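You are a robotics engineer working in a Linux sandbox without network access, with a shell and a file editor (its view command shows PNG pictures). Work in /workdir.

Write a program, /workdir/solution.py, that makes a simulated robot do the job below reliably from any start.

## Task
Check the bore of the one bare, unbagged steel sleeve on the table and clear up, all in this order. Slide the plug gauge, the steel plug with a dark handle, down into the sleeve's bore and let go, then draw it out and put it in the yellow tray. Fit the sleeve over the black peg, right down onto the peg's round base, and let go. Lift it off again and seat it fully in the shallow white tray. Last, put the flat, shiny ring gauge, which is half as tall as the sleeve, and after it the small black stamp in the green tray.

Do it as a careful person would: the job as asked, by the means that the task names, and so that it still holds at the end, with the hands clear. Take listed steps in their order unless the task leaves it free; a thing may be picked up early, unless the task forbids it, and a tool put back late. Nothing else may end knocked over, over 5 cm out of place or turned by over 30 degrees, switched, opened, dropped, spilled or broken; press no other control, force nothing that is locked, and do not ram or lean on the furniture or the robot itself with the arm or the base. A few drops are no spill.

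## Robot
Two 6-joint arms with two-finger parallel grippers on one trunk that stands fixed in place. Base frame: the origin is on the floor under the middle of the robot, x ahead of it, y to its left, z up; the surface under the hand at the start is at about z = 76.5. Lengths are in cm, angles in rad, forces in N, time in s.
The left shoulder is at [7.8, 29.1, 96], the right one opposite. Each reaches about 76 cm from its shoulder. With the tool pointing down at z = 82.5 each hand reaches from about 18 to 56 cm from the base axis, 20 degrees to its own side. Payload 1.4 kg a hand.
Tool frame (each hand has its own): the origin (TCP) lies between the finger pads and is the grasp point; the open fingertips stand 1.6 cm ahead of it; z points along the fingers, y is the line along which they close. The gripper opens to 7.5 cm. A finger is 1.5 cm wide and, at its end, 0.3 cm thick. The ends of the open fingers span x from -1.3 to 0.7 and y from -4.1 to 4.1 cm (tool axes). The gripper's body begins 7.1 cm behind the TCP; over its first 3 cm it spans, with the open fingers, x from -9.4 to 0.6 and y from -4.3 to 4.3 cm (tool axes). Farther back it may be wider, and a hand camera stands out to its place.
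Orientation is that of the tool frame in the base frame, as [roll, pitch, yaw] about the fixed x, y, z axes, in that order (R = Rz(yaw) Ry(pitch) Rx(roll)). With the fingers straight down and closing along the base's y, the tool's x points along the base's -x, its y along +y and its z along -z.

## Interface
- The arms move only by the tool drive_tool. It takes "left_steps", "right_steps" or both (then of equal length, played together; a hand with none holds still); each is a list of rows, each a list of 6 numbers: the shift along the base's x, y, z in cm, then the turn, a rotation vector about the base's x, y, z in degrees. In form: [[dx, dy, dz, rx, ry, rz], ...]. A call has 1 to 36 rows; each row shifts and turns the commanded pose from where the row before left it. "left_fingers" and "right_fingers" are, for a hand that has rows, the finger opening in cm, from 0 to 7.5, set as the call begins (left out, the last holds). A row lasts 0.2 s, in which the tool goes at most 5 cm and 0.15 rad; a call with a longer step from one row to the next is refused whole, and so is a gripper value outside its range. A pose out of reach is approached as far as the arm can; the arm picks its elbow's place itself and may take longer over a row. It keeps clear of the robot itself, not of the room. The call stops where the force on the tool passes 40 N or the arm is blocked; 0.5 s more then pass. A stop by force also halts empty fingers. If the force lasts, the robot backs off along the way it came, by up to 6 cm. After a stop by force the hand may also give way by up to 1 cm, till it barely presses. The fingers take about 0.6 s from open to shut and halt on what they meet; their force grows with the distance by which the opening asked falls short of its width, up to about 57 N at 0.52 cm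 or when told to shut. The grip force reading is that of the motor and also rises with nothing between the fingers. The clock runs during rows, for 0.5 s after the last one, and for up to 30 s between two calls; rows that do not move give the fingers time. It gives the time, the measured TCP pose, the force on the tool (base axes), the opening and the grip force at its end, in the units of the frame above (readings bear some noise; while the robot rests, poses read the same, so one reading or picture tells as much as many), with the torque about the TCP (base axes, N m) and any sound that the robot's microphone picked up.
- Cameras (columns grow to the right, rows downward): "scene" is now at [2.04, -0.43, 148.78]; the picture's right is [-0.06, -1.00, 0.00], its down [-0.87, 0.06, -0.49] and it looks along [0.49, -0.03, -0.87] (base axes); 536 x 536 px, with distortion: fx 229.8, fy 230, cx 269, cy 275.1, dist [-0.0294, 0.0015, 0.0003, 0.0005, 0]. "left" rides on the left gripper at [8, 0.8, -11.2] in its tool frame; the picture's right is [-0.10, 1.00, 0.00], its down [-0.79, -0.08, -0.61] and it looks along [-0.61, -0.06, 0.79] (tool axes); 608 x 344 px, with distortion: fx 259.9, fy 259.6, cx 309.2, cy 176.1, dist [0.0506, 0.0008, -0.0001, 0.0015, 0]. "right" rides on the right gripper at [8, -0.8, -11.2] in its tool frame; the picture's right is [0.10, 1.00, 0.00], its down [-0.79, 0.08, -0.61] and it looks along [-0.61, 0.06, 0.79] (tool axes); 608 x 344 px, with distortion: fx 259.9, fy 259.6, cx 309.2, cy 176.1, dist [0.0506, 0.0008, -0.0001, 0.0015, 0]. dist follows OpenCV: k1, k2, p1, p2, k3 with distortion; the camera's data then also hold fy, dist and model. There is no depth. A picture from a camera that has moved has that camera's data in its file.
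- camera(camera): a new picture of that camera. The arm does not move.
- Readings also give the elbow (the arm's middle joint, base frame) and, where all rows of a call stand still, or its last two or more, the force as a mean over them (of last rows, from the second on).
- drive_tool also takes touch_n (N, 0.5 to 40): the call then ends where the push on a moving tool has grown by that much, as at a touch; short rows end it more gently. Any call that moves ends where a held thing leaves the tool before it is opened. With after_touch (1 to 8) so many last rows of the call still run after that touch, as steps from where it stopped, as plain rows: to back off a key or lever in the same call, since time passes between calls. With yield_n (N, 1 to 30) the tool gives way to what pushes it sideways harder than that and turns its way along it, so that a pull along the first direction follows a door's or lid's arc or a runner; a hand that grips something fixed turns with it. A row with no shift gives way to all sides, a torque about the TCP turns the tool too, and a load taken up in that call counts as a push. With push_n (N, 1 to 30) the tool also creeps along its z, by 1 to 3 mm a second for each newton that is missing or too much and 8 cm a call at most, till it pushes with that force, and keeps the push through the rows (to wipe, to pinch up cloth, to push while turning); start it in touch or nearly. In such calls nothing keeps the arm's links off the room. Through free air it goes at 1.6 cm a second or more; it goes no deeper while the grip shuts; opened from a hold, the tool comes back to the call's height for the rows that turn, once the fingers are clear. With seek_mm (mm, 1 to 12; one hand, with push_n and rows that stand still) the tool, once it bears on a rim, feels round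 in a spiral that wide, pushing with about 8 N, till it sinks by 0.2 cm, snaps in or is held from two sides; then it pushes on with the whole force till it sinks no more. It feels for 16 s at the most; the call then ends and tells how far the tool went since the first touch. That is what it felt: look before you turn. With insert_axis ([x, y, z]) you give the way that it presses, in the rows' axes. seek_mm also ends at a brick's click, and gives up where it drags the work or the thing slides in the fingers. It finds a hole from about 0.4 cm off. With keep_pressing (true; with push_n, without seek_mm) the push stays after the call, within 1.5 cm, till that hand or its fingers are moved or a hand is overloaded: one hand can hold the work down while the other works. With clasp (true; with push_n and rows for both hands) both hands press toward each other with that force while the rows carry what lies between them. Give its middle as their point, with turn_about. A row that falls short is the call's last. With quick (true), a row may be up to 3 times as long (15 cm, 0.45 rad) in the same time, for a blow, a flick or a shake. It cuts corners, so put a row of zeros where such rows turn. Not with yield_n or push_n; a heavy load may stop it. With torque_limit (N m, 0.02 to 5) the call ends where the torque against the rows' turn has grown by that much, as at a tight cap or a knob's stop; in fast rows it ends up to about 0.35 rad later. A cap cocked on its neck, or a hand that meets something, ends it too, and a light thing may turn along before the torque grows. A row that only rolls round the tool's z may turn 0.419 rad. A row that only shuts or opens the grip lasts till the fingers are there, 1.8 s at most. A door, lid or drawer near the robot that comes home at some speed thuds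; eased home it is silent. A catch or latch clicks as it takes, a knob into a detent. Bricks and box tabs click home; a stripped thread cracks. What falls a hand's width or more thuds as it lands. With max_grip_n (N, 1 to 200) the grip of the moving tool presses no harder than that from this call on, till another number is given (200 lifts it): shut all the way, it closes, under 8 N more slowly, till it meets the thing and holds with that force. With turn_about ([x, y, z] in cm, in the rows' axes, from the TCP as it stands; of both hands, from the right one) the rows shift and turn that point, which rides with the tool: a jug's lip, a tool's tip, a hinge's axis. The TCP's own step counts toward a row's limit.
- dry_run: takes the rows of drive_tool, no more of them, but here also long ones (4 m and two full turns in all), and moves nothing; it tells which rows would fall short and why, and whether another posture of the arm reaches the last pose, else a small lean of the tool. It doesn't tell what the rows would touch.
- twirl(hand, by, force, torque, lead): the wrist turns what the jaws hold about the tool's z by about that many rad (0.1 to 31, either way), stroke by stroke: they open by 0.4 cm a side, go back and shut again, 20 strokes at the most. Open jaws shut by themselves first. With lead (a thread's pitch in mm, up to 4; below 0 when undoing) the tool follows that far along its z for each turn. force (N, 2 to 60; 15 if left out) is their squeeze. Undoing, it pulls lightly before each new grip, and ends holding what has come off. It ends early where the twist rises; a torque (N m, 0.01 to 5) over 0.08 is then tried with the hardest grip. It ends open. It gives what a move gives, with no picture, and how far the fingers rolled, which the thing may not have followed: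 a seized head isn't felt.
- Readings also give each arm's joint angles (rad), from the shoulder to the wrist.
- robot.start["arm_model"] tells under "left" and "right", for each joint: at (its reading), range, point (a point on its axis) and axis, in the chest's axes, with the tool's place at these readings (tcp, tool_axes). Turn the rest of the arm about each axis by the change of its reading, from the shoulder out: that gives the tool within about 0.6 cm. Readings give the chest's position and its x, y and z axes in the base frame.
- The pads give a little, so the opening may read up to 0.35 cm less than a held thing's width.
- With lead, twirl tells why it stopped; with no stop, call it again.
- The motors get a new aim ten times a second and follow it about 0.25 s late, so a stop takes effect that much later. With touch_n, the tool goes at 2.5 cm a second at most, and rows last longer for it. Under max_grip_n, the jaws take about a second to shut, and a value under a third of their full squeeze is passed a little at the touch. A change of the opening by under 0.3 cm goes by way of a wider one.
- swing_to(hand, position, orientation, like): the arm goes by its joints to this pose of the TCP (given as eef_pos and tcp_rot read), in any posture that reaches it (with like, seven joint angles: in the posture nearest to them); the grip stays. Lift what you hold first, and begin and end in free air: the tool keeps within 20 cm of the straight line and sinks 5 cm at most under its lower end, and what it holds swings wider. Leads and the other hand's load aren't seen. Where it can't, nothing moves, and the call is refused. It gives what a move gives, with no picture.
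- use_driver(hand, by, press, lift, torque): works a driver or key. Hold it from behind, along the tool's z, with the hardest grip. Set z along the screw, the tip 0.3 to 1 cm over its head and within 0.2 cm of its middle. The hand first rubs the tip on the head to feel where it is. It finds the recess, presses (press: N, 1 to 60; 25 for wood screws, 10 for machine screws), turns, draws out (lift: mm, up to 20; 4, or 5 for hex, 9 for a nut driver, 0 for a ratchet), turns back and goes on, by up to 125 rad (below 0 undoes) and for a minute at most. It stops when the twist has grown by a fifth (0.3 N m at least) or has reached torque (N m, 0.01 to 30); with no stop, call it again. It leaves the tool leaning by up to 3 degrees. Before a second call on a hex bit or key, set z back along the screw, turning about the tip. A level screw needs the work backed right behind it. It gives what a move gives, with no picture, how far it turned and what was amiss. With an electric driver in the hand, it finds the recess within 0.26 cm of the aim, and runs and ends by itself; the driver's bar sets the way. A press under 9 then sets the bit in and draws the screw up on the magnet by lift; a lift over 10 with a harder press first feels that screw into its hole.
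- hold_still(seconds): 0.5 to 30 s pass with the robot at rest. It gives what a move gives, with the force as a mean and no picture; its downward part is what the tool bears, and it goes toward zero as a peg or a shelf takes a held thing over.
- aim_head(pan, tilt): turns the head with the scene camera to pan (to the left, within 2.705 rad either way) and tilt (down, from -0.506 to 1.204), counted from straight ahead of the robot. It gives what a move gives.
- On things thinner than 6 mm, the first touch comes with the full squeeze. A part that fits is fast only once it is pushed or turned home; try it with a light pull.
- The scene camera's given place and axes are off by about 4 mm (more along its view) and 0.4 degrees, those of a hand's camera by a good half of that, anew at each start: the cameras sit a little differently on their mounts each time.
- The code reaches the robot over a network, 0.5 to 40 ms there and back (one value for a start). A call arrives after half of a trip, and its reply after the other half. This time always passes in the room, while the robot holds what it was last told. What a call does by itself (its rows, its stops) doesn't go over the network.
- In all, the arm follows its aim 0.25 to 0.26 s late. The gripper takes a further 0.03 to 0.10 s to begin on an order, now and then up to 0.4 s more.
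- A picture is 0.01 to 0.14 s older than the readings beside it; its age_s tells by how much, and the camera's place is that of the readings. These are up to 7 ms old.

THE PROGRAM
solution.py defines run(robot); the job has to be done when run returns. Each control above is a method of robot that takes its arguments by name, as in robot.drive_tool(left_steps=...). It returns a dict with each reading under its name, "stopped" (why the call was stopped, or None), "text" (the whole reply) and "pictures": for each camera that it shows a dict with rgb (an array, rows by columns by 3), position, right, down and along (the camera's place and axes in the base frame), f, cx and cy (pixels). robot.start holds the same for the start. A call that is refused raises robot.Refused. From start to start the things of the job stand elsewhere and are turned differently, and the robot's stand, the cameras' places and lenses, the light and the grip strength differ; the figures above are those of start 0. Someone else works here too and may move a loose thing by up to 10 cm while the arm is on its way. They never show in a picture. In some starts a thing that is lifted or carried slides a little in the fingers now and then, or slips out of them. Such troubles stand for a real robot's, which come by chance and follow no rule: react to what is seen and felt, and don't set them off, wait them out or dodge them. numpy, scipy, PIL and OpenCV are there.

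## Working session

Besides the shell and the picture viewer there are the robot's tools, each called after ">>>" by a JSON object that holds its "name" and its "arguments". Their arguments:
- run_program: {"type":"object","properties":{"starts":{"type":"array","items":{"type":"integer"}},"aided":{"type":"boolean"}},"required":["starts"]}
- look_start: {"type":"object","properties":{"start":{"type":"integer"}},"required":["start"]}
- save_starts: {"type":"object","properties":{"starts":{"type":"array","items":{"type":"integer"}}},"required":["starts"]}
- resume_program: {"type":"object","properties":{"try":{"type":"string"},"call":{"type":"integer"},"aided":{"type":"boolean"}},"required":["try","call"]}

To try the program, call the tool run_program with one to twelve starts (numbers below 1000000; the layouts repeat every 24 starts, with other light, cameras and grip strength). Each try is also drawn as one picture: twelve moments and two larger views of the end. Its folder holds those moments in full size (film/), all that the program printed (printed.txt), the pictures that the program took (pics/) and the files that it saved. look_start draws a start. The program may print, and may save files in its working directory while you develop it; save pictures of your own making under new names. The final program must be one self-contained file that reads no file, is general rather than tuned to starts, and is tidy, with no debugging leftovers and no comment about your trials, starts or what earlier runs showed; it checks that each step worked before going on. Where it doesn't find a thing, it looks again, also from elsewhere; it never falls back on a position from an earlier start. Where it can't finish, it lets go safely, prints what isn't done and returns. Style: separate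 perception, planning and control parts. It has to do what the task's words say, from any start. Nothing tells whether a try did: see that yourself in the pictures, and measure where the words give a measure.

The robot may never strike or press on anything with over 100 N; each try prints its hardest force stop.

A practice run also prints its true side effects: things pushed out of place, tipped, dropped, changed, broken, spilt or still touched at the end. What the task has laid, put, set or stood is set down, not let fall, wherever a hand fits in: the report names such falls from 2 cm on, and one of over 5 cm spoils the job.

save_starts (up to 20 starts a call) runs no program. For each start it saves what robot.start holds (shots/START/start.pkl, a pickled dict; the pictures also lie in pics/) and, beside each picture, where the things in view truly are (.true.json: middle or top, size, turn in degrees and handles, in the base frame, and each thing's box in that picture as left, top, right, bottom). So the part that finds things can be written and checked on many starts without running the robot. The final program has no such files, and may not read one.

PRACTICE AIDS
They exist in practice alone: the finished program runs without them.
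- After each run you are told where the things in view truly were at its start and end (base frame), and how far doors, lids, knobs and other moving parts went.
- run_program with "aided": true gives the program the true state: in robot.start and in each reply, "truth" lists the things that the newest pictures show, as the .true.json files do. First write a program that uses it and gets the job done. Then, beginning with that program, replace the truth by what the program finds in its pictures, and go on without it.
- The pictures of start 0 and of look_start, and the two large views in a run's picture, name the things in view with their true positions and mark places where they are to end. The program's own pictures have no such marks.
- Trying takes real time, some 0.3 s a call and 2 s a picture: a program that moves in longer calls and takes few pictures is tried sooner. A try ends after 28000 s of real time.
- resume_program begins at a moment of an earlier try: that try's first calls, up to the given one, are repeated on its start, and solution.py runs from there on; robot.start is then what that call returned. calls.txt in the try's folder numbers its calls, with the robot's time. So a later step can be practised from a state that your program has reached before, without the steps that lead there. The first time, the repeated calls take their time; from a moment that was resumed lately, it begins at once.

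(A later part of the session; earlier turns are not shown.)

```bash
cd /workdir; ls; ls src dev runs; wc -l src/*; cat dev/build.sh
```

```text
dev
pics
runs
shots
solution.py
src
start0
view
dev:
__pycache__
build.sh
cal1.py
cal2.py
cal3.py
cal4.py
crop.py
dims.pkl
dv.py
fg.py
fg2.py
fr.py
k1.py
k2.py
kin0.py
lay.py
lk.py
mm.py
mont.py
mont2.py
mv.py
ov.py
poses.pkl
sc1.py
sc1_0.pkl
sc1_12.pkl
sc2.py
sc3.py
sc4.py
sc5.py
sc5_0.pkl
sc5_1.pkl
sc6.py
sol.py
st1.pkl
st1.py
st2.py
st3.py
t1.py
t2.py
t3.py
t4.py
t5.py
t6.py
t7.py
tr.py
xl.py

runs:
003_start0
004_start0
004_start13
004_start4
007_start0
007_start5
008_start0
008_start5
009_start0
009_start1
009_start2
009_start3
009_start4
009_start6

src:
a_base.py
b_view.py
c_world.py
d_plan.py
e_control.py
f_job.py
z_dev.py
  290 src/a_base.py
  217 src/b_view.py
  383 src/c_world.py
  203 src/d_plan.py
  188 src/e_control.py
  271 src/f_job.py
   70 src/z_dev.py
 1622 total
#!/bin/bash
cd /workdir; cat src/[a-z]_*.py > dev/sol.py; [ "$1" = s ] && cp dev/sol.py solution.py; true
```

```bash
cd /workdir; cat src/a_base.py src/b_view.py
```

```text
"""Check a steel sleeve's bore with plug gauge and peg, then clear the bench.

Lengths are in cm and angles in rad. A pose is a 4 x 4 matrix in the base frame.
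The file has five parts: geometry, perception, planning, control and the job itself.
"""
from dataclasses import dataclass

import cv2
import numpy as np
from scipy.spatial import ConvexHull
from scipy.spatial.transform import Rotation

TABLE = 76.5
UP = np.array([0.0, 0.0, 1.0])
DEG = np.pi / 180
OPEN = 7.5
HANDS = ("left", "right")


class Trouble(Exception):
    """A step did not work out; it may be tried again."""


class Lost(Trouble):
    """A step cannot go on before the hand has set down what it holds."""


# ======================================================================================
# Geometry
# ======================================================================================

def unit(v):
    return v / np.maximum(np.linalg.norm(v, axis=-1, keepdims=True), 1e-12)


def turn(rotvec):
    rotvec = np.asarray(rotvec, float)
    return Rotation.from_rotvec(rotvec.reshape(-1, 3)).as_matrix().reshape(rotvec.shape + (3,))


def spin(axis, angles):
    return turn(np.multiply.outer(angles, axis))


def rotvec_of(matrix):
    return Rotation.from_matrix(matrix.reshape(-1, 3, 3)).as_rotvec().reshape(matrix.shape[:-1])


def angle_about(u, v, axis):
    return np.arctan2(np.cross(u, v) @ axis, (u * v).sum(-1) - (u @ axis) * (v @ axis))


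def wrap(angle):
    return (angle + np.pi) % (2 * np.pi) - np.pi


def pose(place=(0, 0, 0), axes=np.eye(3)):
    """One pose, or a stack of them."""
    place, axes = np.asarray(place, float), np.asarray(axes, float)
    out = np.zeros(np.broadcast_shapes(place.shape[:-1], axes.shape[:-2]) + (4, 4))
    out[..., :3, :3], out[..., :3, 3], out[..., 3, 3] = axes, place, 1
    return out


def inverse(T):
    back = np.swapaxes(T[..., :3, :3], -1, -2)
    return pose(-(back @ T[..., :3, 3:])[..., 0], back)


def apply(T, points):
    return points @ np.swapaxes(T[..., :3, :3], -1, -2) + T[..., None, :3, 3]


def nudged(T, twist):
    """T shifted by twist[:3] and turned about its own origin by twist[3:]."""
    twist = np.asarray(twist, float)
    return pose(T[..., :3, 3] + twist[..., :3], turn(twist[..., 3:]) @ T[..., :3, :3])


def twist_between(start, end):
    swing = rotvec_of(end[..., :3, :3] @ np.swapaxes(start[..., :3, :3], -1, -2))
    return np.concatenate([end[..., :3, 3] - start[..., :3, 3], swing], -1)


def raised(T, height):
    return pose(T[..., :3, 3] + np.multiply.outer(height, UP), T[..., :3, :3])


def standing(x, y, yaw=0.0, z=TABLE):
    return pose([x, y, z], spin(UP, yaw))


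def lean_of(T):
    return np.arccos(np.clip(T[..., 2, 2], -1, 1))


def uprighted(T):
    """T turned the shortest way till its z points up."""
    return pose(T[:3, 3], turn(unit(np.cross(T[:3, 2], UP)) * lean_of(T)) @ T[:3, :3])


def apart(a, b):
    """Level distance between two poses."""
    return np.linalg.norm(a[..., :2, 3] - b[..., :2, 3], axis=-1)


def box(xs, ys, zs):
    return np.array([[x, y, z] for x in xs for y in ys for z in zs], float)


def arc(radius, z, start=-np.pi, end=np.pi, count=12):
    a = start + (end - start) * (np.arange(count) + 0.5) / count
    return np.c_[radius * np.cos(a), radius * np.sin(a), np.full(count, z)]


def section(half_x, half_y, corner, z):
    """Outline of a level rectangle with round corners, a circle if all three sizes agree."""
    count = 13 if corner > 1.4 else 5
    rim = []
    for k, (sx, sy) in enumerate([(1, 1), (-1, 1), (-1, -1), (1, -1)]):
        a = (k + np.linspace(0, 1, count)) * np.pi / 2
        rim.append(np.c_[sx * (half_x - corner) + corner * np.cos(a),
                         sy * (half_y - corner) + corner * np.sin(a), np.full(count, z)])
    return np.concatenate(rim)


def disc(radius, z):
    return radius, radius, radius, z


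class Solid:
    """A convex solid with sample points along its edges."""

    def __init__(self, corners, paint=None, spacing=0.5):
        corners = np.unique(np.round(corners, 6), axis=0)
        hull = ConvexHull(corners)
        self.corners, self.paint = corners, paint
        self.faces = np.unique(np.round(hull.equations, 5), axis=0)
        rows = []
        for face, (triangle, others) in enumerate(zip(hull.simplices, hull.neighbors)):
            for k, other in enumerate(others):
                one, two = hull.equations[face, :3], hull.equations[other, :3]
                if other < face or one @ two > 0.99999:
                    continue
                a, b = corners[np.delete(triangle, k)]
                count = max(1, round(np.linalg.norm(b - a) / spacing))
                rows += [[a + (b - a) * (i + 0.5) / count, unit(b - a), one, two] for i in range(count)]
        self.points, self.tangents, self.side_a, self.side_b = np.array(rows).transpose(1, 0, 2)
        self.sharp = (self.side_a * self.side_b).sum(1) < np.cos(50 * DEG)

    def span(self, eye, points, grow):
        """Where the rays from eye (0) through points (1) enter and leave the grown solid."""
        height = self.faces[:, :3] @ eye + self.faces[:, 3] - grow
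        slope = (points - eye) @ self.faces[:, :3].T
        at = -height / np.where(np.abs(slope) < 1e-9, 1e-9, slope)
        return np.where(slope < 0, at, 0).max(1), np.where(slope >= 0, at, np.inf).min(1)

    def gap(self, points):
        return (points @ self.faces[:, :3].T + self.faces[:, 3]).max(-1)


class Shape:
    """A thing made of stacked convex parts; the origin is the middle of its foot.

    parts: (paint, sections) each, a section being (half x, half y, corner radius, z).
    rings: (radius, z) of the edges that show through the mouth of its bore, the mouth first.
    shading: points that look light, then sets of points that look darker, seen from the side of +x.
    floor: height of the inner floor if it is a tray.
    """

    def __init__(self, parts, rings=(), shading=None, floor=None):
        self.parts = [np.array(sections, float) for _, sections in parts]
        self.solids = [Solid(np.concatenate([section(*s) for s in sections]), paint, 0.8 if floor else 0.5)
                       for paint, sections in parts]
        self.rings, self.shading, self.floor = rings, shading, floor
        sections = np.concatenate(self.parts)
        self.half, self.height = sections[:, :2].max(0), sections[:, 3].max()
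        self.round = self.half[0] == self.half[1]
        self.hull = np.concatenate([section(*s)[::2] for s in sections])

    def gap(self, points):
        """About how far points in its own axes are from it; of a tray, from its wall."""
        x, y, z = np.moveaxis(points, -1, 0)
        gaps = []
        for sections in self.parts:
            half_x, half_y, corner = (np.interp(z, sections[:, 3], sections[:, k]) for k in range(3))
            dx, dy = np.abs(x) - half_x + corner, np.abs(y) - half_y + corner
            side = np.hypot(np.maximum(dx, 0), np.maximum(dy, 0)) + np.minimum(np.maximum(dx, dy), 0) - corner
            side = np.abs(side + 0.1) - 0.1 if self.floor else side
            gaps.append(np.maximum(side, np.maximum(z - sections[-1, 3], sections[0, 3] - z)))
        return np.min(gaps, axis=0)


SHAPES = {
    "peg": Shape([("dark", [disc(4.97, 0), disc(4.97, 1.1)]),
                  ("grey", [disc(2.24, 1.15), disc(2.24, 4.97), disc(1.8, 5.8)])]),
    "yellow tray": Shape([("yellow", [(8.6, 5.1, 0.3, 0), (9.5, 6.0, 1.2, 3.45)])], floor=0.4),
    "green tray": Shape([("green", [(8.6, 5.1, 0.3, 0), (9.5, 6.0, 1.2, 3.45)])], floor=0.4),
    "white tray": Shape([("grey", [(8.25, 4.25, 0.3, 0), (9.0, 5.0, 1.1, 1.87)])], floor=0.35),
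    "stamp": Shape([("grey", [(2.88, 1.38, 0.2, 0.35), (2.88, 1.38, 0.2, 1.78)]),
                    ("dark", [(2.42, 1.0, 0.38, 2.1), (2.58, 1.17, 0.55, 2.5), (2.58, 1.17, 0.55, 6.25),
                              (2.42, 1.0, 0.38, 6.63), (2.14, 0.73, 0.11, 6.8)])]),
    "ring": Shape([("grey", [disc(3.1, 0), disc(3.1, 1.83)])], rings=[(1.46, 1.83)],
                  shading=(arc(2.3, 1.83, count=20), arc(1.46, 1.0, 2.3, 4.0))),
    "sleeve": Shape([("grey", [disc(3.38, 0), disc(3.38, 3.3), disc(3.28, 3.42)])],
                    rings=[(3.28, 3.42), (2.32, 2.15)],
                    shading=(arc(3.1, 3.3), arc(2.3, 1.3, 1.85, 4.45), arc(0.8, 2.2))),
    "plug": Shape([("grey", [disc(2.22, 0), disc(2.29, 0.3), disc(2.29, 2.6)]),
                   ("dark", [disc(1.05, 2.9), disc(1.05, 10.85)])],
                  shading=(arc(1.75, 2.6, -2.0, 2.0), box([0], [0], np.linspace(5, 10, 8)))),
}

# One finger in tool axes, with y counted outward from its pad.
FINGER_WAIST = np.array([[0.5, 0, -1.0], [0.5, 0.75, -1.0], [-3.1, 0.1, -1.0], [-3.1, 0.75, -1.0]])
FINGER_TIP = np.r_[FINGER_WAIST, box((-0.7, 0.5), (0, 0.28), [1.6])]
FINGER_ROOT = np.r_[FINGER_WAIST, box((-7.3, 0.5), [2.5], [-5.3]), box((-9.1, 0.5), (0, 2.6), [-7.1])]
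FINGERS = {side: [Solid(part * [1, side, 1], "dark", 0.3) for part in (FINGER_TIP, FINGER_ROOT)] for side in (-1, 1)}
PALM = Solid(box((-9.4, 0.6), (-5.2, 5.2), (-12.0, -6.3)), spacing=1.0)
LENS = Solid(box((6.3, 10.0), (-2.3, 2.3), (-13.2, -9.7)), spacing=1.0)
PLATE = Solid(box((-7.0, 16.5), (-40.5, 40.5), (86.5, 89.5)), spacing=99)


def hand_solids(tool, opening):
    """The gripper and its camera as (solid, pose) pairs."""
    fingers = [(solid, tool @ pose([0, side * opening / 2, 0])) for side in FINGERS for solid in FINGERS[side]]
    return fingers + [(PALM, tool), (LENS, tool)]


class Chain:
    """Kinematics of one arm: yaw, three parallel pitch joints, wrist yaw and roll."""

    def __init__(self, model, chest):
        ranges = np.array(model["range"])
        moving = ranges[:, 1] > ranges[:, 0]
        self.ranges, self.rest = ranges[moving], np.array(model["at"])[moving]
        self.points = apply(chest, np.array(model["point"])[moving])
        self.axes = unit(np.array(model["axis"])[moving] @ chest[:3, :3].T)
        self.tool = chest @ pose(model["tcp"], Rotation.from_matrix(np.array(model["tool_axes"]).T).as_matrix())
        self.wrist = self.points[4] + self.axes[4] * ((self.points[5] - self.points[4]) @ self.axes[4])
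        self.foot = self.points[0]

    def links(self, joints):
        """How each link has moved from the model's posture."""
        moves = [np.eye(4)]
        for k, (point, axis) in enumerate(zip(self.points, self.axes)):
            R = spin(axis, joints[..., k] - self.rest[k])
            moves.append(moves[-1] @ pose(point - R @ point, R))
        return moves[1:]

    def tool_at(self, joints):
        return self.links(joints)[-1] @ self.tool

    def solve(self, tools):
        """Joint angles for tool poses, and the length that the arm has to spare there."""
        P, A = self.points, self.axes
        moved = tools.reshape(-1, 4, 4) @ inverse(self.tool)
        wrist = apply(moved, self.wrist[None])[:, 0]
        swing = angle_about(self.wrist - P[0], wrist - P[0], A[0])
        back = spin(A[0], -swing)
        rest, wrist = back @ moved[:, :3, :3], P[0] + (back @ (wrist - P[0])[..., None])[..., 0]
        roll_axis = rest @ A[5]
        sense = np.sign(np.cross(A[4], A[5]) @ A[1])
        yaw = sense * (np.arcsin(np.clip(roll_axis @ A[1], -1, 1)) - np.arcsin(A[5] @ A[1]))
        pitch = angle_about(spin(A[4], yaw) @ A[5], roll_axis, A[1])
        roll = rotvec_of(np.swapaxes(spin(A[1], pitch) @ spin(A[4], yaw), 1, 2) @ rest) @ A[5]
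        span = wrist + spin(A[1], pitch) @ (P[3] - self.wrist) - P[1]
        upper, fore = P[2] - P[1], P[3] - P[2]
        a, b, c = np.linalg.norm(upper), np.linalg.norm(fore), np.linalg.norm(span, axis=1)
        bend = angle_about(upper, fore, A[2])
        elbow = np.sign(bend) * np.arccos(np.clip((c * c - a * a - b * b) / (2 * a * b), -1, 1)) - bend
        shoulder = angle_about(upper + spin(A[2], elbow) @ fore, span, A[1])
        joints = self.rest + np.c_[swing, shoulder, elbow, pitch - shoulder - elbow, yaw, roll]
        middle, stack = self.ranges.mean(1), tools.shape[:-2]
        return (middle + wrap(joints - middle)).reshape(stack + (6,)), (a + b - c).reshape(stack)

    def room(self, joints):
        """The least angle to a joint's limit."""
        return np.minimum(joints - self.ranges[:, 0], self.ranges[:, 1] - joints).min(-1)

    def within(self, joints):
        return np.clip(joints, self.ranges[:, 0] + 0.03, self.ranges[:, 1] - 0.03)

    def solids(self, joints):
        """Rough boxes round the links, for what they hide from a camera."""
        links = self.links(joints)
        ends = [apply(links[k], self.points[k][None])[0] for k in (0, 2, 3, 4)]
        ends.append(apply(links[5] @ self.tool, np.array([[-4.3, 0, -8.0]]))[0])
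        across = links[0][:3, :3] @ self.axes[1]
        cube = box(*[(-3.6, 3.6)] * 3) @ np.array([across, np.cross(UP, across), UP])
        return [(Solid(np.r_[a + cube, b + cube], spacing=99), np.eye(4)) for a, b in zip(ends, ends[1:])]


# ======================================================================================
# Perception: edges of known shapes in one picture
# ======================================================================================

CONTRAST = {"grey": 10.0, "dark": 25.0, "yellow": 25.0, "green": 12.0}
BLURS = np.array([0.7, 1.0, 1.5, 2.2, 3.2, 4.5, 6.0])


def sample(image, pixels):
    """Bilinear look-up of any array of pixel places."""
    flat = pixels.reshape(-1, 2).astype(np.float32)
    count = len(flat)
    flat = np.concatenate([flat, np.zeros((1024 - count % 1024, 2), np.float32)]).reshape(-1, 1024, 2)
    values = cv2.remap(image, flat, None, cv2.INTER_LINEAR, borderMode=cv2.BORDER_CONSTANT)
    return values.reshape((-1,) + image.shape[2:])[:count].reshape(pixels.shape[:-1] + image.shape[2:])


def camera_pose(picture):
    axes = np.array([picture["right"], picture["down"], picture["along"]], float).T
    return pose(picture["position"], Rotation.from_matrix(axes).as_matrix())


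class View:
    """A picture, its lens, the camera's given and estimated poses, and the robot's parts in the way."""

    def __init__(self, source, picture):
        self.source, self.lens = source, picture
        self.camera = self.given = camera_pose(picture)
        self.size = np.array(picture["rgb"].shape[1::-1])
        red, green, blue = cv2.split(picture["rgb"].astype(np.float32))
        grey = (red + green + blue) / 3
        self.paint = {"grey": grey, "dark": -grey, "yellow": np.minimum(red, green) - blue,
                      "green": green - np.maximum(red, blue)}
        self.arms, self.slopes = [], {}

    @property
    def eye(self):
        return self.camera[:3, 3]

    def scale(self, point):
        """Pixels to the centimetre at a point."""
        return self.lens["f"] / np.linalg.norm(point - self.eye)

    def pixels(self, seen):
        """Pixels of points given in camera axes."""
        depth = np.maximum(seen[..., 2], 0.5)
        x, y = np.clip(seen[..., 0] / depth, -2, 2), np.clip(seen[..., 1] / depth, -2, 2)
        k1, k2, p1, p2, k3 = self.lens.get("dist", np.zeros(5))
        r2 = x * x + y * y
        gain = 1 + r2 * (k1 + r2 * (k2 + r2 * k3))
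        u = x * gain + 2 * p1 * x * y + p2 * (r2 + 2 * x * x)
        v = y * gain + p1 * (r2 + 2 * y * y) + 2 * p2 * x * y
        return np.stack([self.lens["f"] * u + self.lens["cx"],
                         self.lens.get("fy", self.lens["f"]) * v + self.lens["cy"]], -1)

    def project(self, points):
        return self.pixels(apply(inverse(self.camera), points))

    def shows(self, points, blockers=(), dark=False):
        """Which points lie in the frame and clear of the blockers' (solid, pose) pairs.

        Dark points do not show against a dark blocker behind them either.
        """
        seen = apply(inverse(self.camera), points)
        at = self.pixels(seen)
        keep = (seen[:, 2] > 3) & (at > 3).all(1) & (at < self.size - 4).all(1)
        for solid, place in blockers:
            if keep.any():
                back, margin = inverse(place), min(2.5 / self.scale(place[:3, 3]), 0.6)
                enter, leave = solid.span(apply(back, self.eye[None])[0], apply(back, points), margin)
                keep &= ~((enter < leave) & ((enter < 1) | (dark & (solid.paint == "dark"))))
        return keep

    def slope(self, paint, blur):
        """Gradient of a paint, scaled so that a sharp step reads as its height."""
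        blur = BLURS[np.abs(BLURS - blur).argmin()]
        if (paint, blur) not in self.slopes:
            smooth = cv2.GaussianBlur(self.paint[paint], (0, 0), blur)
            gain = np.sqrt(2 * np.pi * (blur ** 2 + 1)) / 8
            self.slopes[paint, blur] = cv2.merge([cv2.Sobel(smooth, -1, 1, 0, scale=gain),
                                                  cv2.Sobel(smooth, -1, 0, 1, scale=gain)])
        return self.slopes[paint, blur]


@dataclass
class Contour:
    """Visible edge points of a thing in its own axes, with their outward normals in the picture.

    The weights give each paint the same say; they would add up to 1 if nothing were hidden.
    """
    points: np.ndarray
    normals: np.ndarray
    paints: np.ndarray
    weights: np.ndarray

    def __len__(self):
        return len(self.points)

    @property
    def share(self):
        return self.weights.sum()

    def only(self, which):
        return Contour(self.points[which], self.normals[which], self.paints[which], self.weights[which])

    def gradients(self, view, pixels, blur):
        """The picture's step across and along each edge, in units of its paint's contrast.

        The points run along the last axis but one. Steel may be lighter or darker than what
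        is behind it; the other paints must fall off outward.
        """
        across, along = np.zeros((2,) + pixels.shape[:-1], np.float32)
        for paint in np.unique(self.paints):
            which = self.paints == paint
            slope = sample(view.slope(paint, blur), pixels[..., which, :]) / CONTRAST[paint]
            nx, ny = self.normals[which].T
            step = -(slope[..., 0] * nx + slope[..., 1] * ny)
            across[..., which] = np.abs(step) if paint == "grey" else step
            along[..., which] = np.abs(slope[..., 0] * ny - slope[..., 1] * nx)
        return across, along

    def agreement(self, view, pixels, blur):
        """Up to 1: how far the picture has edges of the right way at these pixels."""
        across, along = self.gradients(view, pixels, blur)
        return np.maximum((across - along) / (np.abs(across) + along + 1), -0.2) @ self.weights / self.share

    def nearest_edges(self, view, pixels, reach):
        """Distance along each normal to the likeliest edge nearby, and how far to trust it."""
        steps = np.arange(-reach - 0.5, reach + 0.51, 0.5)
        across, along = self.gradients(view, pixels + steps[:, None, None] * self.normals, 0.7)
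        strength = across * (across > 0.8 * along)
        before, middle, after = strength[:-2], strength[1:-1], strength[2:]
        peaks = np.where((middle >= before) & (middle > after) & (before > 0) & (after > 0), middle, 0)
        best = (np.sqrt(peaks) * np.exp(-0.5 * (steps[1:-1, None] / (0.7 * reach)) ** 2)).argmax(0)
        low, top, high, found = (a[best, np.arange(len(best))] for a in (before, middle, after, peaks))
        offset = steps[1:-1][best] + 0.25 * (high - low) / np.maximum(2 * top - low - high, 1e-6)
        return np.where(found > 0, offset, 0), found ** 2 / (found ** 2 + 1)


def ring_edges(rings, eye):
    """Edges inside a bore that show through its mouth."""
    for radius, z in rings:
        mouth, top = rings[0]
        points, outward = arc(radius, z, count=40), arc(1, 0, count=40)
        exits = points + (eye - points) * (top - z) / max(eye[2] - z, 1e-3)
        seen = (np.linalg.norm(exits[:, :2], axis=1) < mouth + (0.01 if z == top else -0.12)) & (eye[2] > top)
        yield points[seen], np.cross(UP, outward[seen]), outward[seen], np.full(seen.sum(), "grey")


def solid_edges(solid, others, eye):
    """Outline of a solid, for steel also its front creases, where its thing leaves them in sight."""
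    sight = eye - solid.points
    front_a, front_b = (solid.side_a * sight).sum(1) > 0, (solid.side_b * sight).sum(1) > 0
    seen = (front_a != front_b) | (front_a & front_b & solid.sharp & (solid.paint == "grey"))
    for other in others:
        enter, leave = other.span(eye, solid.points[seen], 0.02)
        seen[seen] = ~((enter < leave) & ((enter < 1) | (other.paint == solid.paint)))
    outward = solid.side_a[seen] + solid.side_b[seen]
    return solid.points[seen], solid.tangents[seen], outward, np.full(seen.sum(), solid.paint)


def contour_of(view, solids, rings, at, blockers=()):
    """What the view should show of solids at a pose."""
    eye = apply(inverse(at), view.eye[None])[0]
    edges = [solid_edges(solid, [s for s in solids if s is not solid], eye) for solid in solids]
    points, tangents, outward, paints = map(np.concatenate, zip(*edges, *ring_edges(rings, eye)))
    keep = view.shows(apply(at, points), blockers, paints == "dark")
    here, ahead, out = (view.project(apply(at, (points + 0.02 * step)[keep])) for step in (0, tangents, outward))
    normals = unit(ahead - here)[:, ::-1] * [1, -1]
    normals *= np.where((normals * (out - here)).sum(1) < 0, -1, 1)[:, None]
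    _, kind, counts = np.unique(paints, return_inverse=True, return_counts=True)
    return Contour(points[keep], normals, paints[keep], 1 / (len(counts) * counts[kind[keep]]))


def shading_of(view, shape, places, blockers=()):
    """From 0 to 1 for each pose: seen from afar, is the thing lighter and darker where it should be?"""
    if shape.shading is None or view.source != "scene":
        return np.ones(len(places))
    eye = apply(inverse(places[0]), view.eye[None])[0]
    facing = places @ pose(axes=spin(UP, np.arctan2(eye[1], eye[0])))
    levels = []
    for points in shape.shading:
        points = points[view.shows(apply(facing[0], points), blockers)]
        if len(points) < 3:
            return np.full(len(places), 0.7)
        levels.append(sample(view.paint["grey"], view.project(apply(facing, points))))
    light = levels[0].mean(1) - (2.0 * levels[0].std(1) if len(shape.rings) == 1 else 0)
    dark = np.max([level.mean(1) for level in levels[1:]], axis=0)
    return np.clip((1 - dark / np.maximum(light, 1)) / 0.15, 0, 1)


def scan(view, shape, rest, spots, step, blockers, count=5):
    """The likeliest poses of a thing that rests in a given way on one of the spots."""
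    turns = [0.0] if shape.round and lean_of(rest) % np.pi < 0.1 else \
        np.arange(0, np.pi if lean_of(rest) < 0.1 else 2 * np.pi, min(1.5 * step / shape.half[0], 0.35))
    tiles = np.floor(spots / (0.14 * (view.eye[2] - TABLE) + 1))
    scores, places = [np.zeros(0)], [np.zeros((0, 4, 4))]
    for tile in np.unique(tiles, axis=0):
        inside = spots[(tiles == tile).all(1)]
        inside = np.r_[inside.mean(0)[None], inside]
        for angle in turns:
            stack = pose(np.c_[inside, np.full(len(inside), TABLE)], spin(UP, angle)) @ rest
            contour = contour_of(view, shape.solids, shape.rings, stack[0])
            if contour.share > 0.4:
                pixels = view.project(apply(stack, contour.points))
                score = contour.agreement(view, pixels, 0.55 * step * view.scale(stack[0, :3, 3]))
                scores.append(score * (0.5 + 0.5 * shading_of(view, shape, stack)))
                places.append(stack)
    scores, places, best = np.concatenate(scores), np.concatenate(places), []
    while len(best) < count and scores.max(initial=0) > 0.1:
        place = places[scores.argmax()]
        scores[apart(places, place) < 2.5] = 0
        if contour_of(view, shape.solids, shape.rings, place, blockers).share > 0.4:
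            best.append(place)
    return best
```

```bash
cd /workdir; cat src/c_world.py
```

```text
# ======================================================================================
# Perception: one joint estimate of the arms, the cameras and the things
# ======================================================================================

def spread_of(shift, swing):
    return np.r_[np.broadcast_to(shift, 3), np.broadcast_to(swing, 3)]


SLACK = spread_of(0.13, 0.35 * DEG)
SEEN, SEEN_AFAR, GONE = 0.35, 0.22, 0.2
FITS = {"plug": ("sleeve", 0.0), "sleeve": ("peg", 1.1)}
FOUND = {"peg": 0.36, "yellow tray": 0.42, "green tray": 0.42, "white tray": 0.5,
         "stamp": 0.42, "ring": 0.38, "sleeve": 0.3, "plug": 0.28}


class Estimate:
    """A Gaussian over named blocks of numbers."""
    STEP = 1e-4

    def __init__(self):
        self.mean, self.cov, self.slots = np.zeros(0), np.zeros((0, 0)), {}

    def fade(self, key, spread, keep=0.0):
        """Let a block forget: wholly, so that it is zero with that spread, or but for a part."""
        if key not in self.slots:
            self.slots[key] = slice(len(self.mean), len(self.mean) + len(spread))
            self.mean, self.cov = np.pad(self.mean, (0, len(spread))), np.pad(self.cov, (0, len(spread)))
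        slot = self.slots[key]
        self.mean[slot] *= keep
        self.cov[slot] *= keep
        self.cov[:, slot] *= keep
        self.loosen(key, spread * np.sqrt(1 - keep ** 2))

    def set(self, key, mean, spread):
        self.fade(key, spread)
        self.mean[self.slots[key]] = mean

    def loosen(self, key, spread):
        """Add doubt: a spread for each number, or rows that each are one sigma of a joint change."""
        changes = np.diag(spread) if np.ndim(spread) == 1 else spread
        self.cov[self.slots[key], self.slots[key]] += changes.T @ changes

    def probes(self, state):
        """The state itself, then the state with each number changed a little."""
        return state + self.STEP * np.eye(len(state) + 1, len(state), -1)

    def updated(self, state, slope, miss, weight):
        """Mean and covariance after measurements that miss by so much at this state."""
        info = slope.T @ (slope * weight[:, None])
        cov = np.linalg.solve(np.eye(len(state)) + self.cov @ info, self.cov)
        return self.mean + cov @ slope.T @ (weight * (miss + slope @ (state - self.mean))), (cov + cov.T) / 2


@dataclass
class Thing:
    """Where a thing is kept: its pose in its host's axes (a hand, another thing or none)."""
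    host: str
    anchor: np.ndarray
    missing: bool = False


class World:
    """What is known of the arms and the things.

    An arm's true pose differs from its reading by joint offsets, a shift of its base and
    some slack that changes as it moves; these are estimated along with the things' poses.
    """

    def __init__(self, start):
        chest = pose(start["chest position"], np.array(start["chest axes"]).T)
        self.chains = {hand: Chain(start["arm_model"][hand], chest) for hand in HANDS}
        self.reading, self.opening, self.looked_from = {}, {}, {}
        self.things, self.doubted = {}, []
        self.estimate, self.random = Estimate(), np.random.default_rng(0)
        self.read(start)
        self.mounts = {hand: inverse(self.reading[hand]) @ camera_pose(start["pictures"][hand]) for hand in HANDS}
        self.estimate.fade("scene", spread_of([0.3, 0.3, 0.5], 0.35 * DEG))
        for name in SHAPES:
            self.estimate.fade(name, np.zeros(6))
        for hand in HANDS:
            self.estimate.fade((hand, "offsets"), np.full(6, 2.2 * DEG))
            self.estimate.fade((hand, "base"), np.full(3, 2.5))
            self.estimate.fade((hand, "slack"), SLACK)
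            self.estimate.fade((hand, "mount"), spread_of(0.25, 0.3 * DEG))
            self.looked_from[hand] = self.joints(hand)
            probes = self.estimate.probes(self.estimate.mean)
            tips = self.tool(hand, probes)[:, :3, 3]
            slope = (tips[1:] - tips[0]).T / Estimate.STEP
            self.estimate.mean, self.estimate.cov = self.estimate.updated(probes[0], slope, np.zeros(3), np.ones(3))

    def read(self, reply):
        for hand in HANDS:
            axes = Rotation.from_euler("xyz", reply[f"{hand}_tcp_rot"]).as_matrix()
            self.reading[hand] = pose(reply[f"{hand}_eef_pos"], axes)
            self.opening[hand] = float(reply[f"{hand}_opening"])

    # Poses, for the best estimate or for a stack of states.

    def part(self, key, states):
        return (self.estimate.mean if states is None else states)[..., self.estimate.slots[key]]

    def joints(self, hand):
        return self.chains[hand].solve(self.reading[hand])[0]

    def tool(self, hand, states=None, joints=None):
        """The tool's true pose, now or when the joints read as given."""
        joints = self.joints(hand) if joints is None else joints
        tool = self.chains[hand].tool_at(joints + self.part((hand, "offsets"), states))
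        return pose(self.part((hand, "base"), states)) @ nudged(tool, self.part((hand, "slack"), states))

    def joints_for(self, hand, tools):
        """The joint readings that give true tool poses, and the length to spare."""
        tools = nudged(pose(-self.part((hand, "base"), None)) @ tools, -self.part((hand, "slack"), None))
        joints, spare = self.chains[hand].solve(tools)
        return joints - self.part((hand, "offsets"), None), spare

    def place(self, name, states=None):
        """The pose of a thing or a hand; with no name, that of the table's top."""
        if name is None:
            return standing(0, 0)
        if name in HANDS:
            return self.tool(name, states)
        thing = self.things[name]
        return self.place(thing.host, states) @ nudged(thing.anchor, self.part(name, states))

    def camera(self, view, states=None):
        if view.source == "scene":
            return view.given @ nudged(np.eye(4), self.part("scene", states))
        mount = nudged(self.mounts[view.source], self.part((view.source, "mount"), states))
        return self.tool(view.source, states) @ mount

    def put(self, name, place, shift=0.0, host=None):
        """Note anew where a thing is, give or take a shift."""
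        self.things[name] = Thing(host, inverse(self.place(host)) @ place)
        self.estimate.fade(name, np.zeros(6))
        self.estimate.loosen(name, self.play(name, shift))

    def load(self, hand):
        return next((name for name, thing in self.things.items() if thing.host == hand), None)

    def lose(self, name):
        """Note that a thing is no longer where it was, and suppose it on the table below."""
        place = uprighted(self.place(name))
        self.put(name, raised(place, TABLE - place[2, 3]), 1.0)
        self.things[name].missing = True

    def play(self, name, shift):
        """The ways in which a thing may have moved by about so much, as rows of twists.

        In the fingers it mostly slides down, and it may swing about the line between the pads.
        """
        shape, thing = SHAPES[name], self.things[name]
        if thing.host in HANDS:
            down, swing = -self.tool(thing.host)[2, :3], np.array([0, 0.12, 0])
            return shift * np.r_[[np.r_[down, 0, 0, 0], np.r_[np.cross(swing, thing.anchor[:3, 3]), swing]],
                                 np.diag(spread_of(0.15, 0.02))]
        turning = 0 if shape.round and lean_of(thing.anchor) < 0.1 else 1 / shape.half[0]
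        return shift * np.diag([1, 1, 0.02, 0, 0, turning])

    # Matching the estimate with a picture.

    def blockers(self, view, name, state=None):
        """The solids that may hide a thing."""
        solids = [(PLATE, np.eye(4))] + view.arms
        for hand in HANDS if view.source == "scene" else [view.source]:
            solids += hand_solids(self.tool(hand, state), self.opening[hand])[:6 if view.source == "scene" else 5]
        for other, thing in self.things.items():
            if other != name and not thing.missing and not SHAPES[other].floor:
                solids += [(solid, self.place(other, state)) for solid in SHAPES[other].solids]
        return solids

    def contour(self, view, name, state):
        view.camera, shape = self.camera(view, state), SHAPES[name]
        return contour_of(view, shape.solids, shape.rings, self.place(name, state), self.blockers(view, name, state))

    def score(self, view, name, state):
        """How well the picture bears out a thing's pose, and the share of it that is in sight."""
        contour, place = self.contour(view, name, state), self.place(name, state)
        if len(contour) < 10:
            return 0.0, 0.0
        blur = 0.7 if view.source == "scene" else 1.0
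        edges = contour.agreement(view, view.project(apply(place, contour.points)), blur)
        shading = shading_of(view, SHAPES[name], place[None], self.blockers(view, name, state))[0]
        return edges * (0.5 + 0.5 * shading), contour.share

    def climb(self, view, names, state, basis, count):
        """Cross-entropy search for the state that best fits the edges; basis rows are one sigma long."""
        middle, cov = np.zeros(len(basis)), np.eye(len(basis))
        for stage in range(7):
            offsets = self.random.multivariate_normal(middle, cov, count if stage == 0 else max(count // 4, 120))
            states = state + offsets @ basis
            back, tracks = inverse(self.camera(view, states)), []
            for name in names:
                contour = self.contour(view, name, state + middle @ basis)
                if len(contour) >= 10:
                    tracks.append((contour, view.pixels(apply(back @ self.place(name, states), contour.points))))
            if not tracks:
                break
            scatter = np.median(np.concatenate([pixels.std(0).max(1) for _, pixels in tracks]))
            scores = sum(len(c) * c.agreement(view, pixels, 0.5 * scatter) for c, pixels in tracks)
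            best = offsets[np.argsort(-scores)[:14]]
            middle, cov = best.mean(0), 1.2 * np.cov(best.T) + 0.06 * cov
            if scatter < 1.2:
                break
        return state + middle @ basis

    def nudge(self, view, name, state, cov):
        """Search one thing's pose alone."""
        sizes, ways = np.linalg.eigh(cov)
        basis = np.zeros((6, len(state)))
        basis[:, self.estimate.slots[name]] = (ways * np.sqrt(np.maximum(sizes, 0))).T
        return self.climb(view, [name], state, basis, 300)

    def marks(self, names):
        return [name for name in names if not self.things[name].missing and self.things[name].host not in HANDS]

    def lock_on(self, view, names):
        """Search the camera's pose, then that of each thing, as far as they are in doubt."""
        state, cov = self.estimate.mean, self.estimate.cov
        cameras = self.camera(view, self.estimate.probes(state))
        slope = twist_between(cameras[0], cameras[1:]).T / Estimate.STEP
        doubt = slope @ cov @ slope.T
        basis = np.linalg.solve(np.linalg.cholesky(doubt), slope @ cov)
        count = 3000 if doubt[3:, 3:].trace() > (2 * DEG) ** 2 else 500
        state = self.climb(view, self.marks(names), state, 1.3 * basis, count)
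        for name in names:
            slot = self.estimate.slots[name]
            state = self.nudge(view, name, state, 2 * (cov - basis.T @ basis)[slot, slot])
        return state

    def support(self, view, names, state):
        """How well the picture bears out the standing things taken together."""
        marks = [self.score(view, name, state) for name in self.marks(names)]
        scores, shares = np.array([mark for mark in marks if mark[1] > 0.25] or [(1.0, 1.0)]).T
        return scores @ shares / shares.sum()

    def lock_afresh(self, view, names, state):
        """Search again with more doubt about the arm, and keep that doubt if it helps."""
        cov = self.estimate.cov.copy()
        self.estimate.loosen((view.source, "offsets"), np.full(6, 1.5 * DEG))
        for name in self.marks(names):
            self.estimate.loosen(name, self.play(name, 0.3))
        other = self.lock_on(view, names)
        self.relock = self.support(view, names, other), self.support(view, names, state)
        if SEEN + 0.08 < self.support(view, names, other) < 1:
            return other
        self.estimate.cov = cov
        return state

    def follow_slip(self, view, name, state):
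        """Take a held thing to have slid in the fingers only if the picture clearly says so."""
        play, slides = self.play(name, 1.0), []
        near = play * np.r_[0.3, 1.0, np.full(6, 0.6)][:, None]
        for slide in np.arange(0.0, 3.1, 0.6):
            slid = state.copy()
            slid[self.estimate.slots[name]] += slide * play[0]
            slides.append(self.nudge(view, name, slid, near.T @ near))
        scores = [self.score(view, name, slid)[0] for slid in slides]
        self.slip = max(scores), self.score(view, name, state)[0]
        if max(scores) < 1.15 * self.score(view, name, state)[0] + 0.05:
            return state
        self.estimate.loosen(name, play)
        return slides[np.argmax(scores)]

    def fit(self, view, names, state):
        """Update the estimate from the edges of things, and of the empty fingers."""
        hand = view.source
        for reach in (3, 2, 2) if hand in HANDS else (1.5, 1.5):
            probes = self.estimate.probes(state)
            back = inverse(self.camera(view, probes))
            tracks = [(self.contour(view, name, state), self.place(name, probes), 1.0 if SHAPES[name].floor else 0.5, reach)
                      for name in names]
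            if hand in HANDS and not self.load(hand):
                for side, solids in FINGERS.items():
                    places = self.tool(hand, probes) @ pose([0, side * self.opening[hand] / 2, 0])
                    contour = contour_of(view, solids, (), places[0])
                    tracks.append((contour.only(contour.points[:, 2] > -0.9), places, 1.0, reach ** 2 - 1))
            rows = []
            for contour, places, noise, far in tracks:
                if len(contour) >= 6:
                    pixels = view.pixels(apply(back @ places, contour.points))
                    miss, trust = contour.nearest_edges(view, pixels[0], far)
                    weight = trust / (1 + (2.5 * miss / far) ** 2)
                    weight *= min(1.0, 16 / max(weight.sum(), 1)) / noise ** 2
                    rows.append((((pixels[1:] - pixels[0]) * contour.normals).sum(-1).T / Estimate.STEP, miss, weight))
            if not rows:
                return
            state, cov = self.estimate.updated(state, *map(np.concatenate, zip(*rows)))
        self.estimate.mean, self.estimate.cov = state, cov
        view.camera = self.camera(view)

    def observe(self, source, picture):
        """Take in a picture. Returns its view and the names of the things that it bears out."""
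        view, travel = View(source, picture), 0.0
        if source == "scene":
            view.arms = [solid for hand in HANDS for solid in self.chains[hand].solids(self.joints(hand))]
        else:
            self.reading[source] = view.given @ inverse(self.mounts[source])
            travel = np.abs(self.joints(source) - self.looked_from[source]).sum()
            self.estimate.fade((source, "slack"), SLACK, np.exp(-0.03 - travel))
            self.estimate.loosen((source, "offsets"), np.full(6, 0.08 * DEG * np.sqrt(travel)))
            self.looked_from[source] = self.joints(source)
        names = [name for name, thing in self.things.items() if thing.host not in HANDS or thing.host == source]
        for name in names:
            self.estimate.loosen(name, self.play(name, 0.03))
        state, seen = self.lock_on(view, names), []
        if source in HANDS and self.support(view, names, state) < SEEN:
            state = self.lock_afresh(view, names, state)
        if source in HANDS and self.load(source):
            state = self.follow_slip(view, self.load(source), state)
        for name in names:
            thing, (score, share) = self.things[name], self.score(view, name, state)
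            enough = SEEN_AFAR if source == "scene" or thing.host == source else SEEN
            if share > 0.18 and score > enough + 0.12 * thing.missing:
                seen.append(name)
                thing.missing = False
            else:
                state[self.estimate.slots[name]] = self.part(name, None)
                thing.missing |= share > 0.5 and score < GONE and thing.host not in HANDS
        self.fit(view, seen, state)
        return view, seen

    # Finding things.

    def distance(self, spots):
        """How far spots on the table are from the nearer arm's foot."""
        return np.min([np.linalg.norm(spots - chain.foot[:2], axis=1) for chain in self.chains.values()], axis=0)

    def free_spots(self, view, name, step, near):
        """Places on the table within reach and in sight where no other thing stands."""
        spots = np.mgrid[-10:80:step, -75:75:step].reshape(2, -1).T
        spots = spots[self.distance(spots) < 72 if near is None else np.linalg.norm(spots - near[:2, 3], axis=1) < 14]
        points = np.c_[spots, np.full(len(spots), TABLE + 0.5)]
        free = view.shows(points, [(PLATE, np.eye(4))])
        for other, thing in self.things.items():
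            if other != name and not thing.missing and thing.host is None:
                local, shape = apply(inverse(self.place(other)), points), SHAPES[other]
                free &= shape.gap(local) > 0.7 * SHAPES[name].half[1]
                if SHAPES[name].floor:
                    free &= (np.abs(local[:, :2]) > shape.half).any(1)
        strikes = sum(np.linalg.norm(spots - place[:2, 3], axis=1) < 2 for other, place in self.doubted if other == name)
        return spots[free & (strikes < 2)]

    def resting(self, name, place):
        """What a thing found at a pose on the table rests on, and its pose there."""
        for other, thing in self.things.items():
            shape, local = SHAPES[other], (inverse(self.place(other)) @ place)[:2, 3]
            if shape.floor and not SHAPES[name].floor and not thing.missing and (np.abs(local) < shape.half).all():
                return other, raised(place, shape.floor)
        return None, place

    def search(self, view, name, near=None):
        """Look for a thing all over a picture, or near a pose; note its place if it is there."""
        shape, finds = SHAPES[name], []
        before = (self.place(name), 0.3, self.things[name].host) if name in self.things else None
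        step = 1.0 if shape.floor else 0.5
        view.camera = self.camera(view)
        places = scan(view, shape, np.eye(4), self.free_spots(view, name, step, near), step, self.blockers(view, name))
        guesses = [(*self.resting(name, place), 0.7 * step) for place in places]
        host, seat = FITS.get(name, (None, 0))
        if before and host in self.things and not self.things[host].missing:
            guesses.append((host, raised(self.place(host), seat), 0.03))
        for host, place, shift in guesses:
            self.put(name, place, 0.0, host)
            state = self.nudge(view, name, self.estimate.mean, self.play(name, shift) ** 2)
            score, share = self.score(view, name, state)
            remote = 0 if shape.floor else np.clip((self.distance(place[None, :2, 3])[0] - 55) / 12, 0, 1)
            sure = min(1.0, share + (0.15 if host is None else 0.6)) * (1 - 0.35 * remote)
            finds.append((score * sure, self.place(name, state), 4 * shift, host))
        self.finds = finds
        score, *found = max(finds, key=lambda find: find[0], default=(0.0,))
        if score > (FOUND[name] if view.source == "scene" else SEEN + 0.03):
            self.put(name, *found)
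            self.fit(view, [name], self.estimate.mean)
            return True
        if before:
            self.put(name, *before)
            self.things[name].missing = True
        else:
            self.things.pop(name, None)
        return False
```

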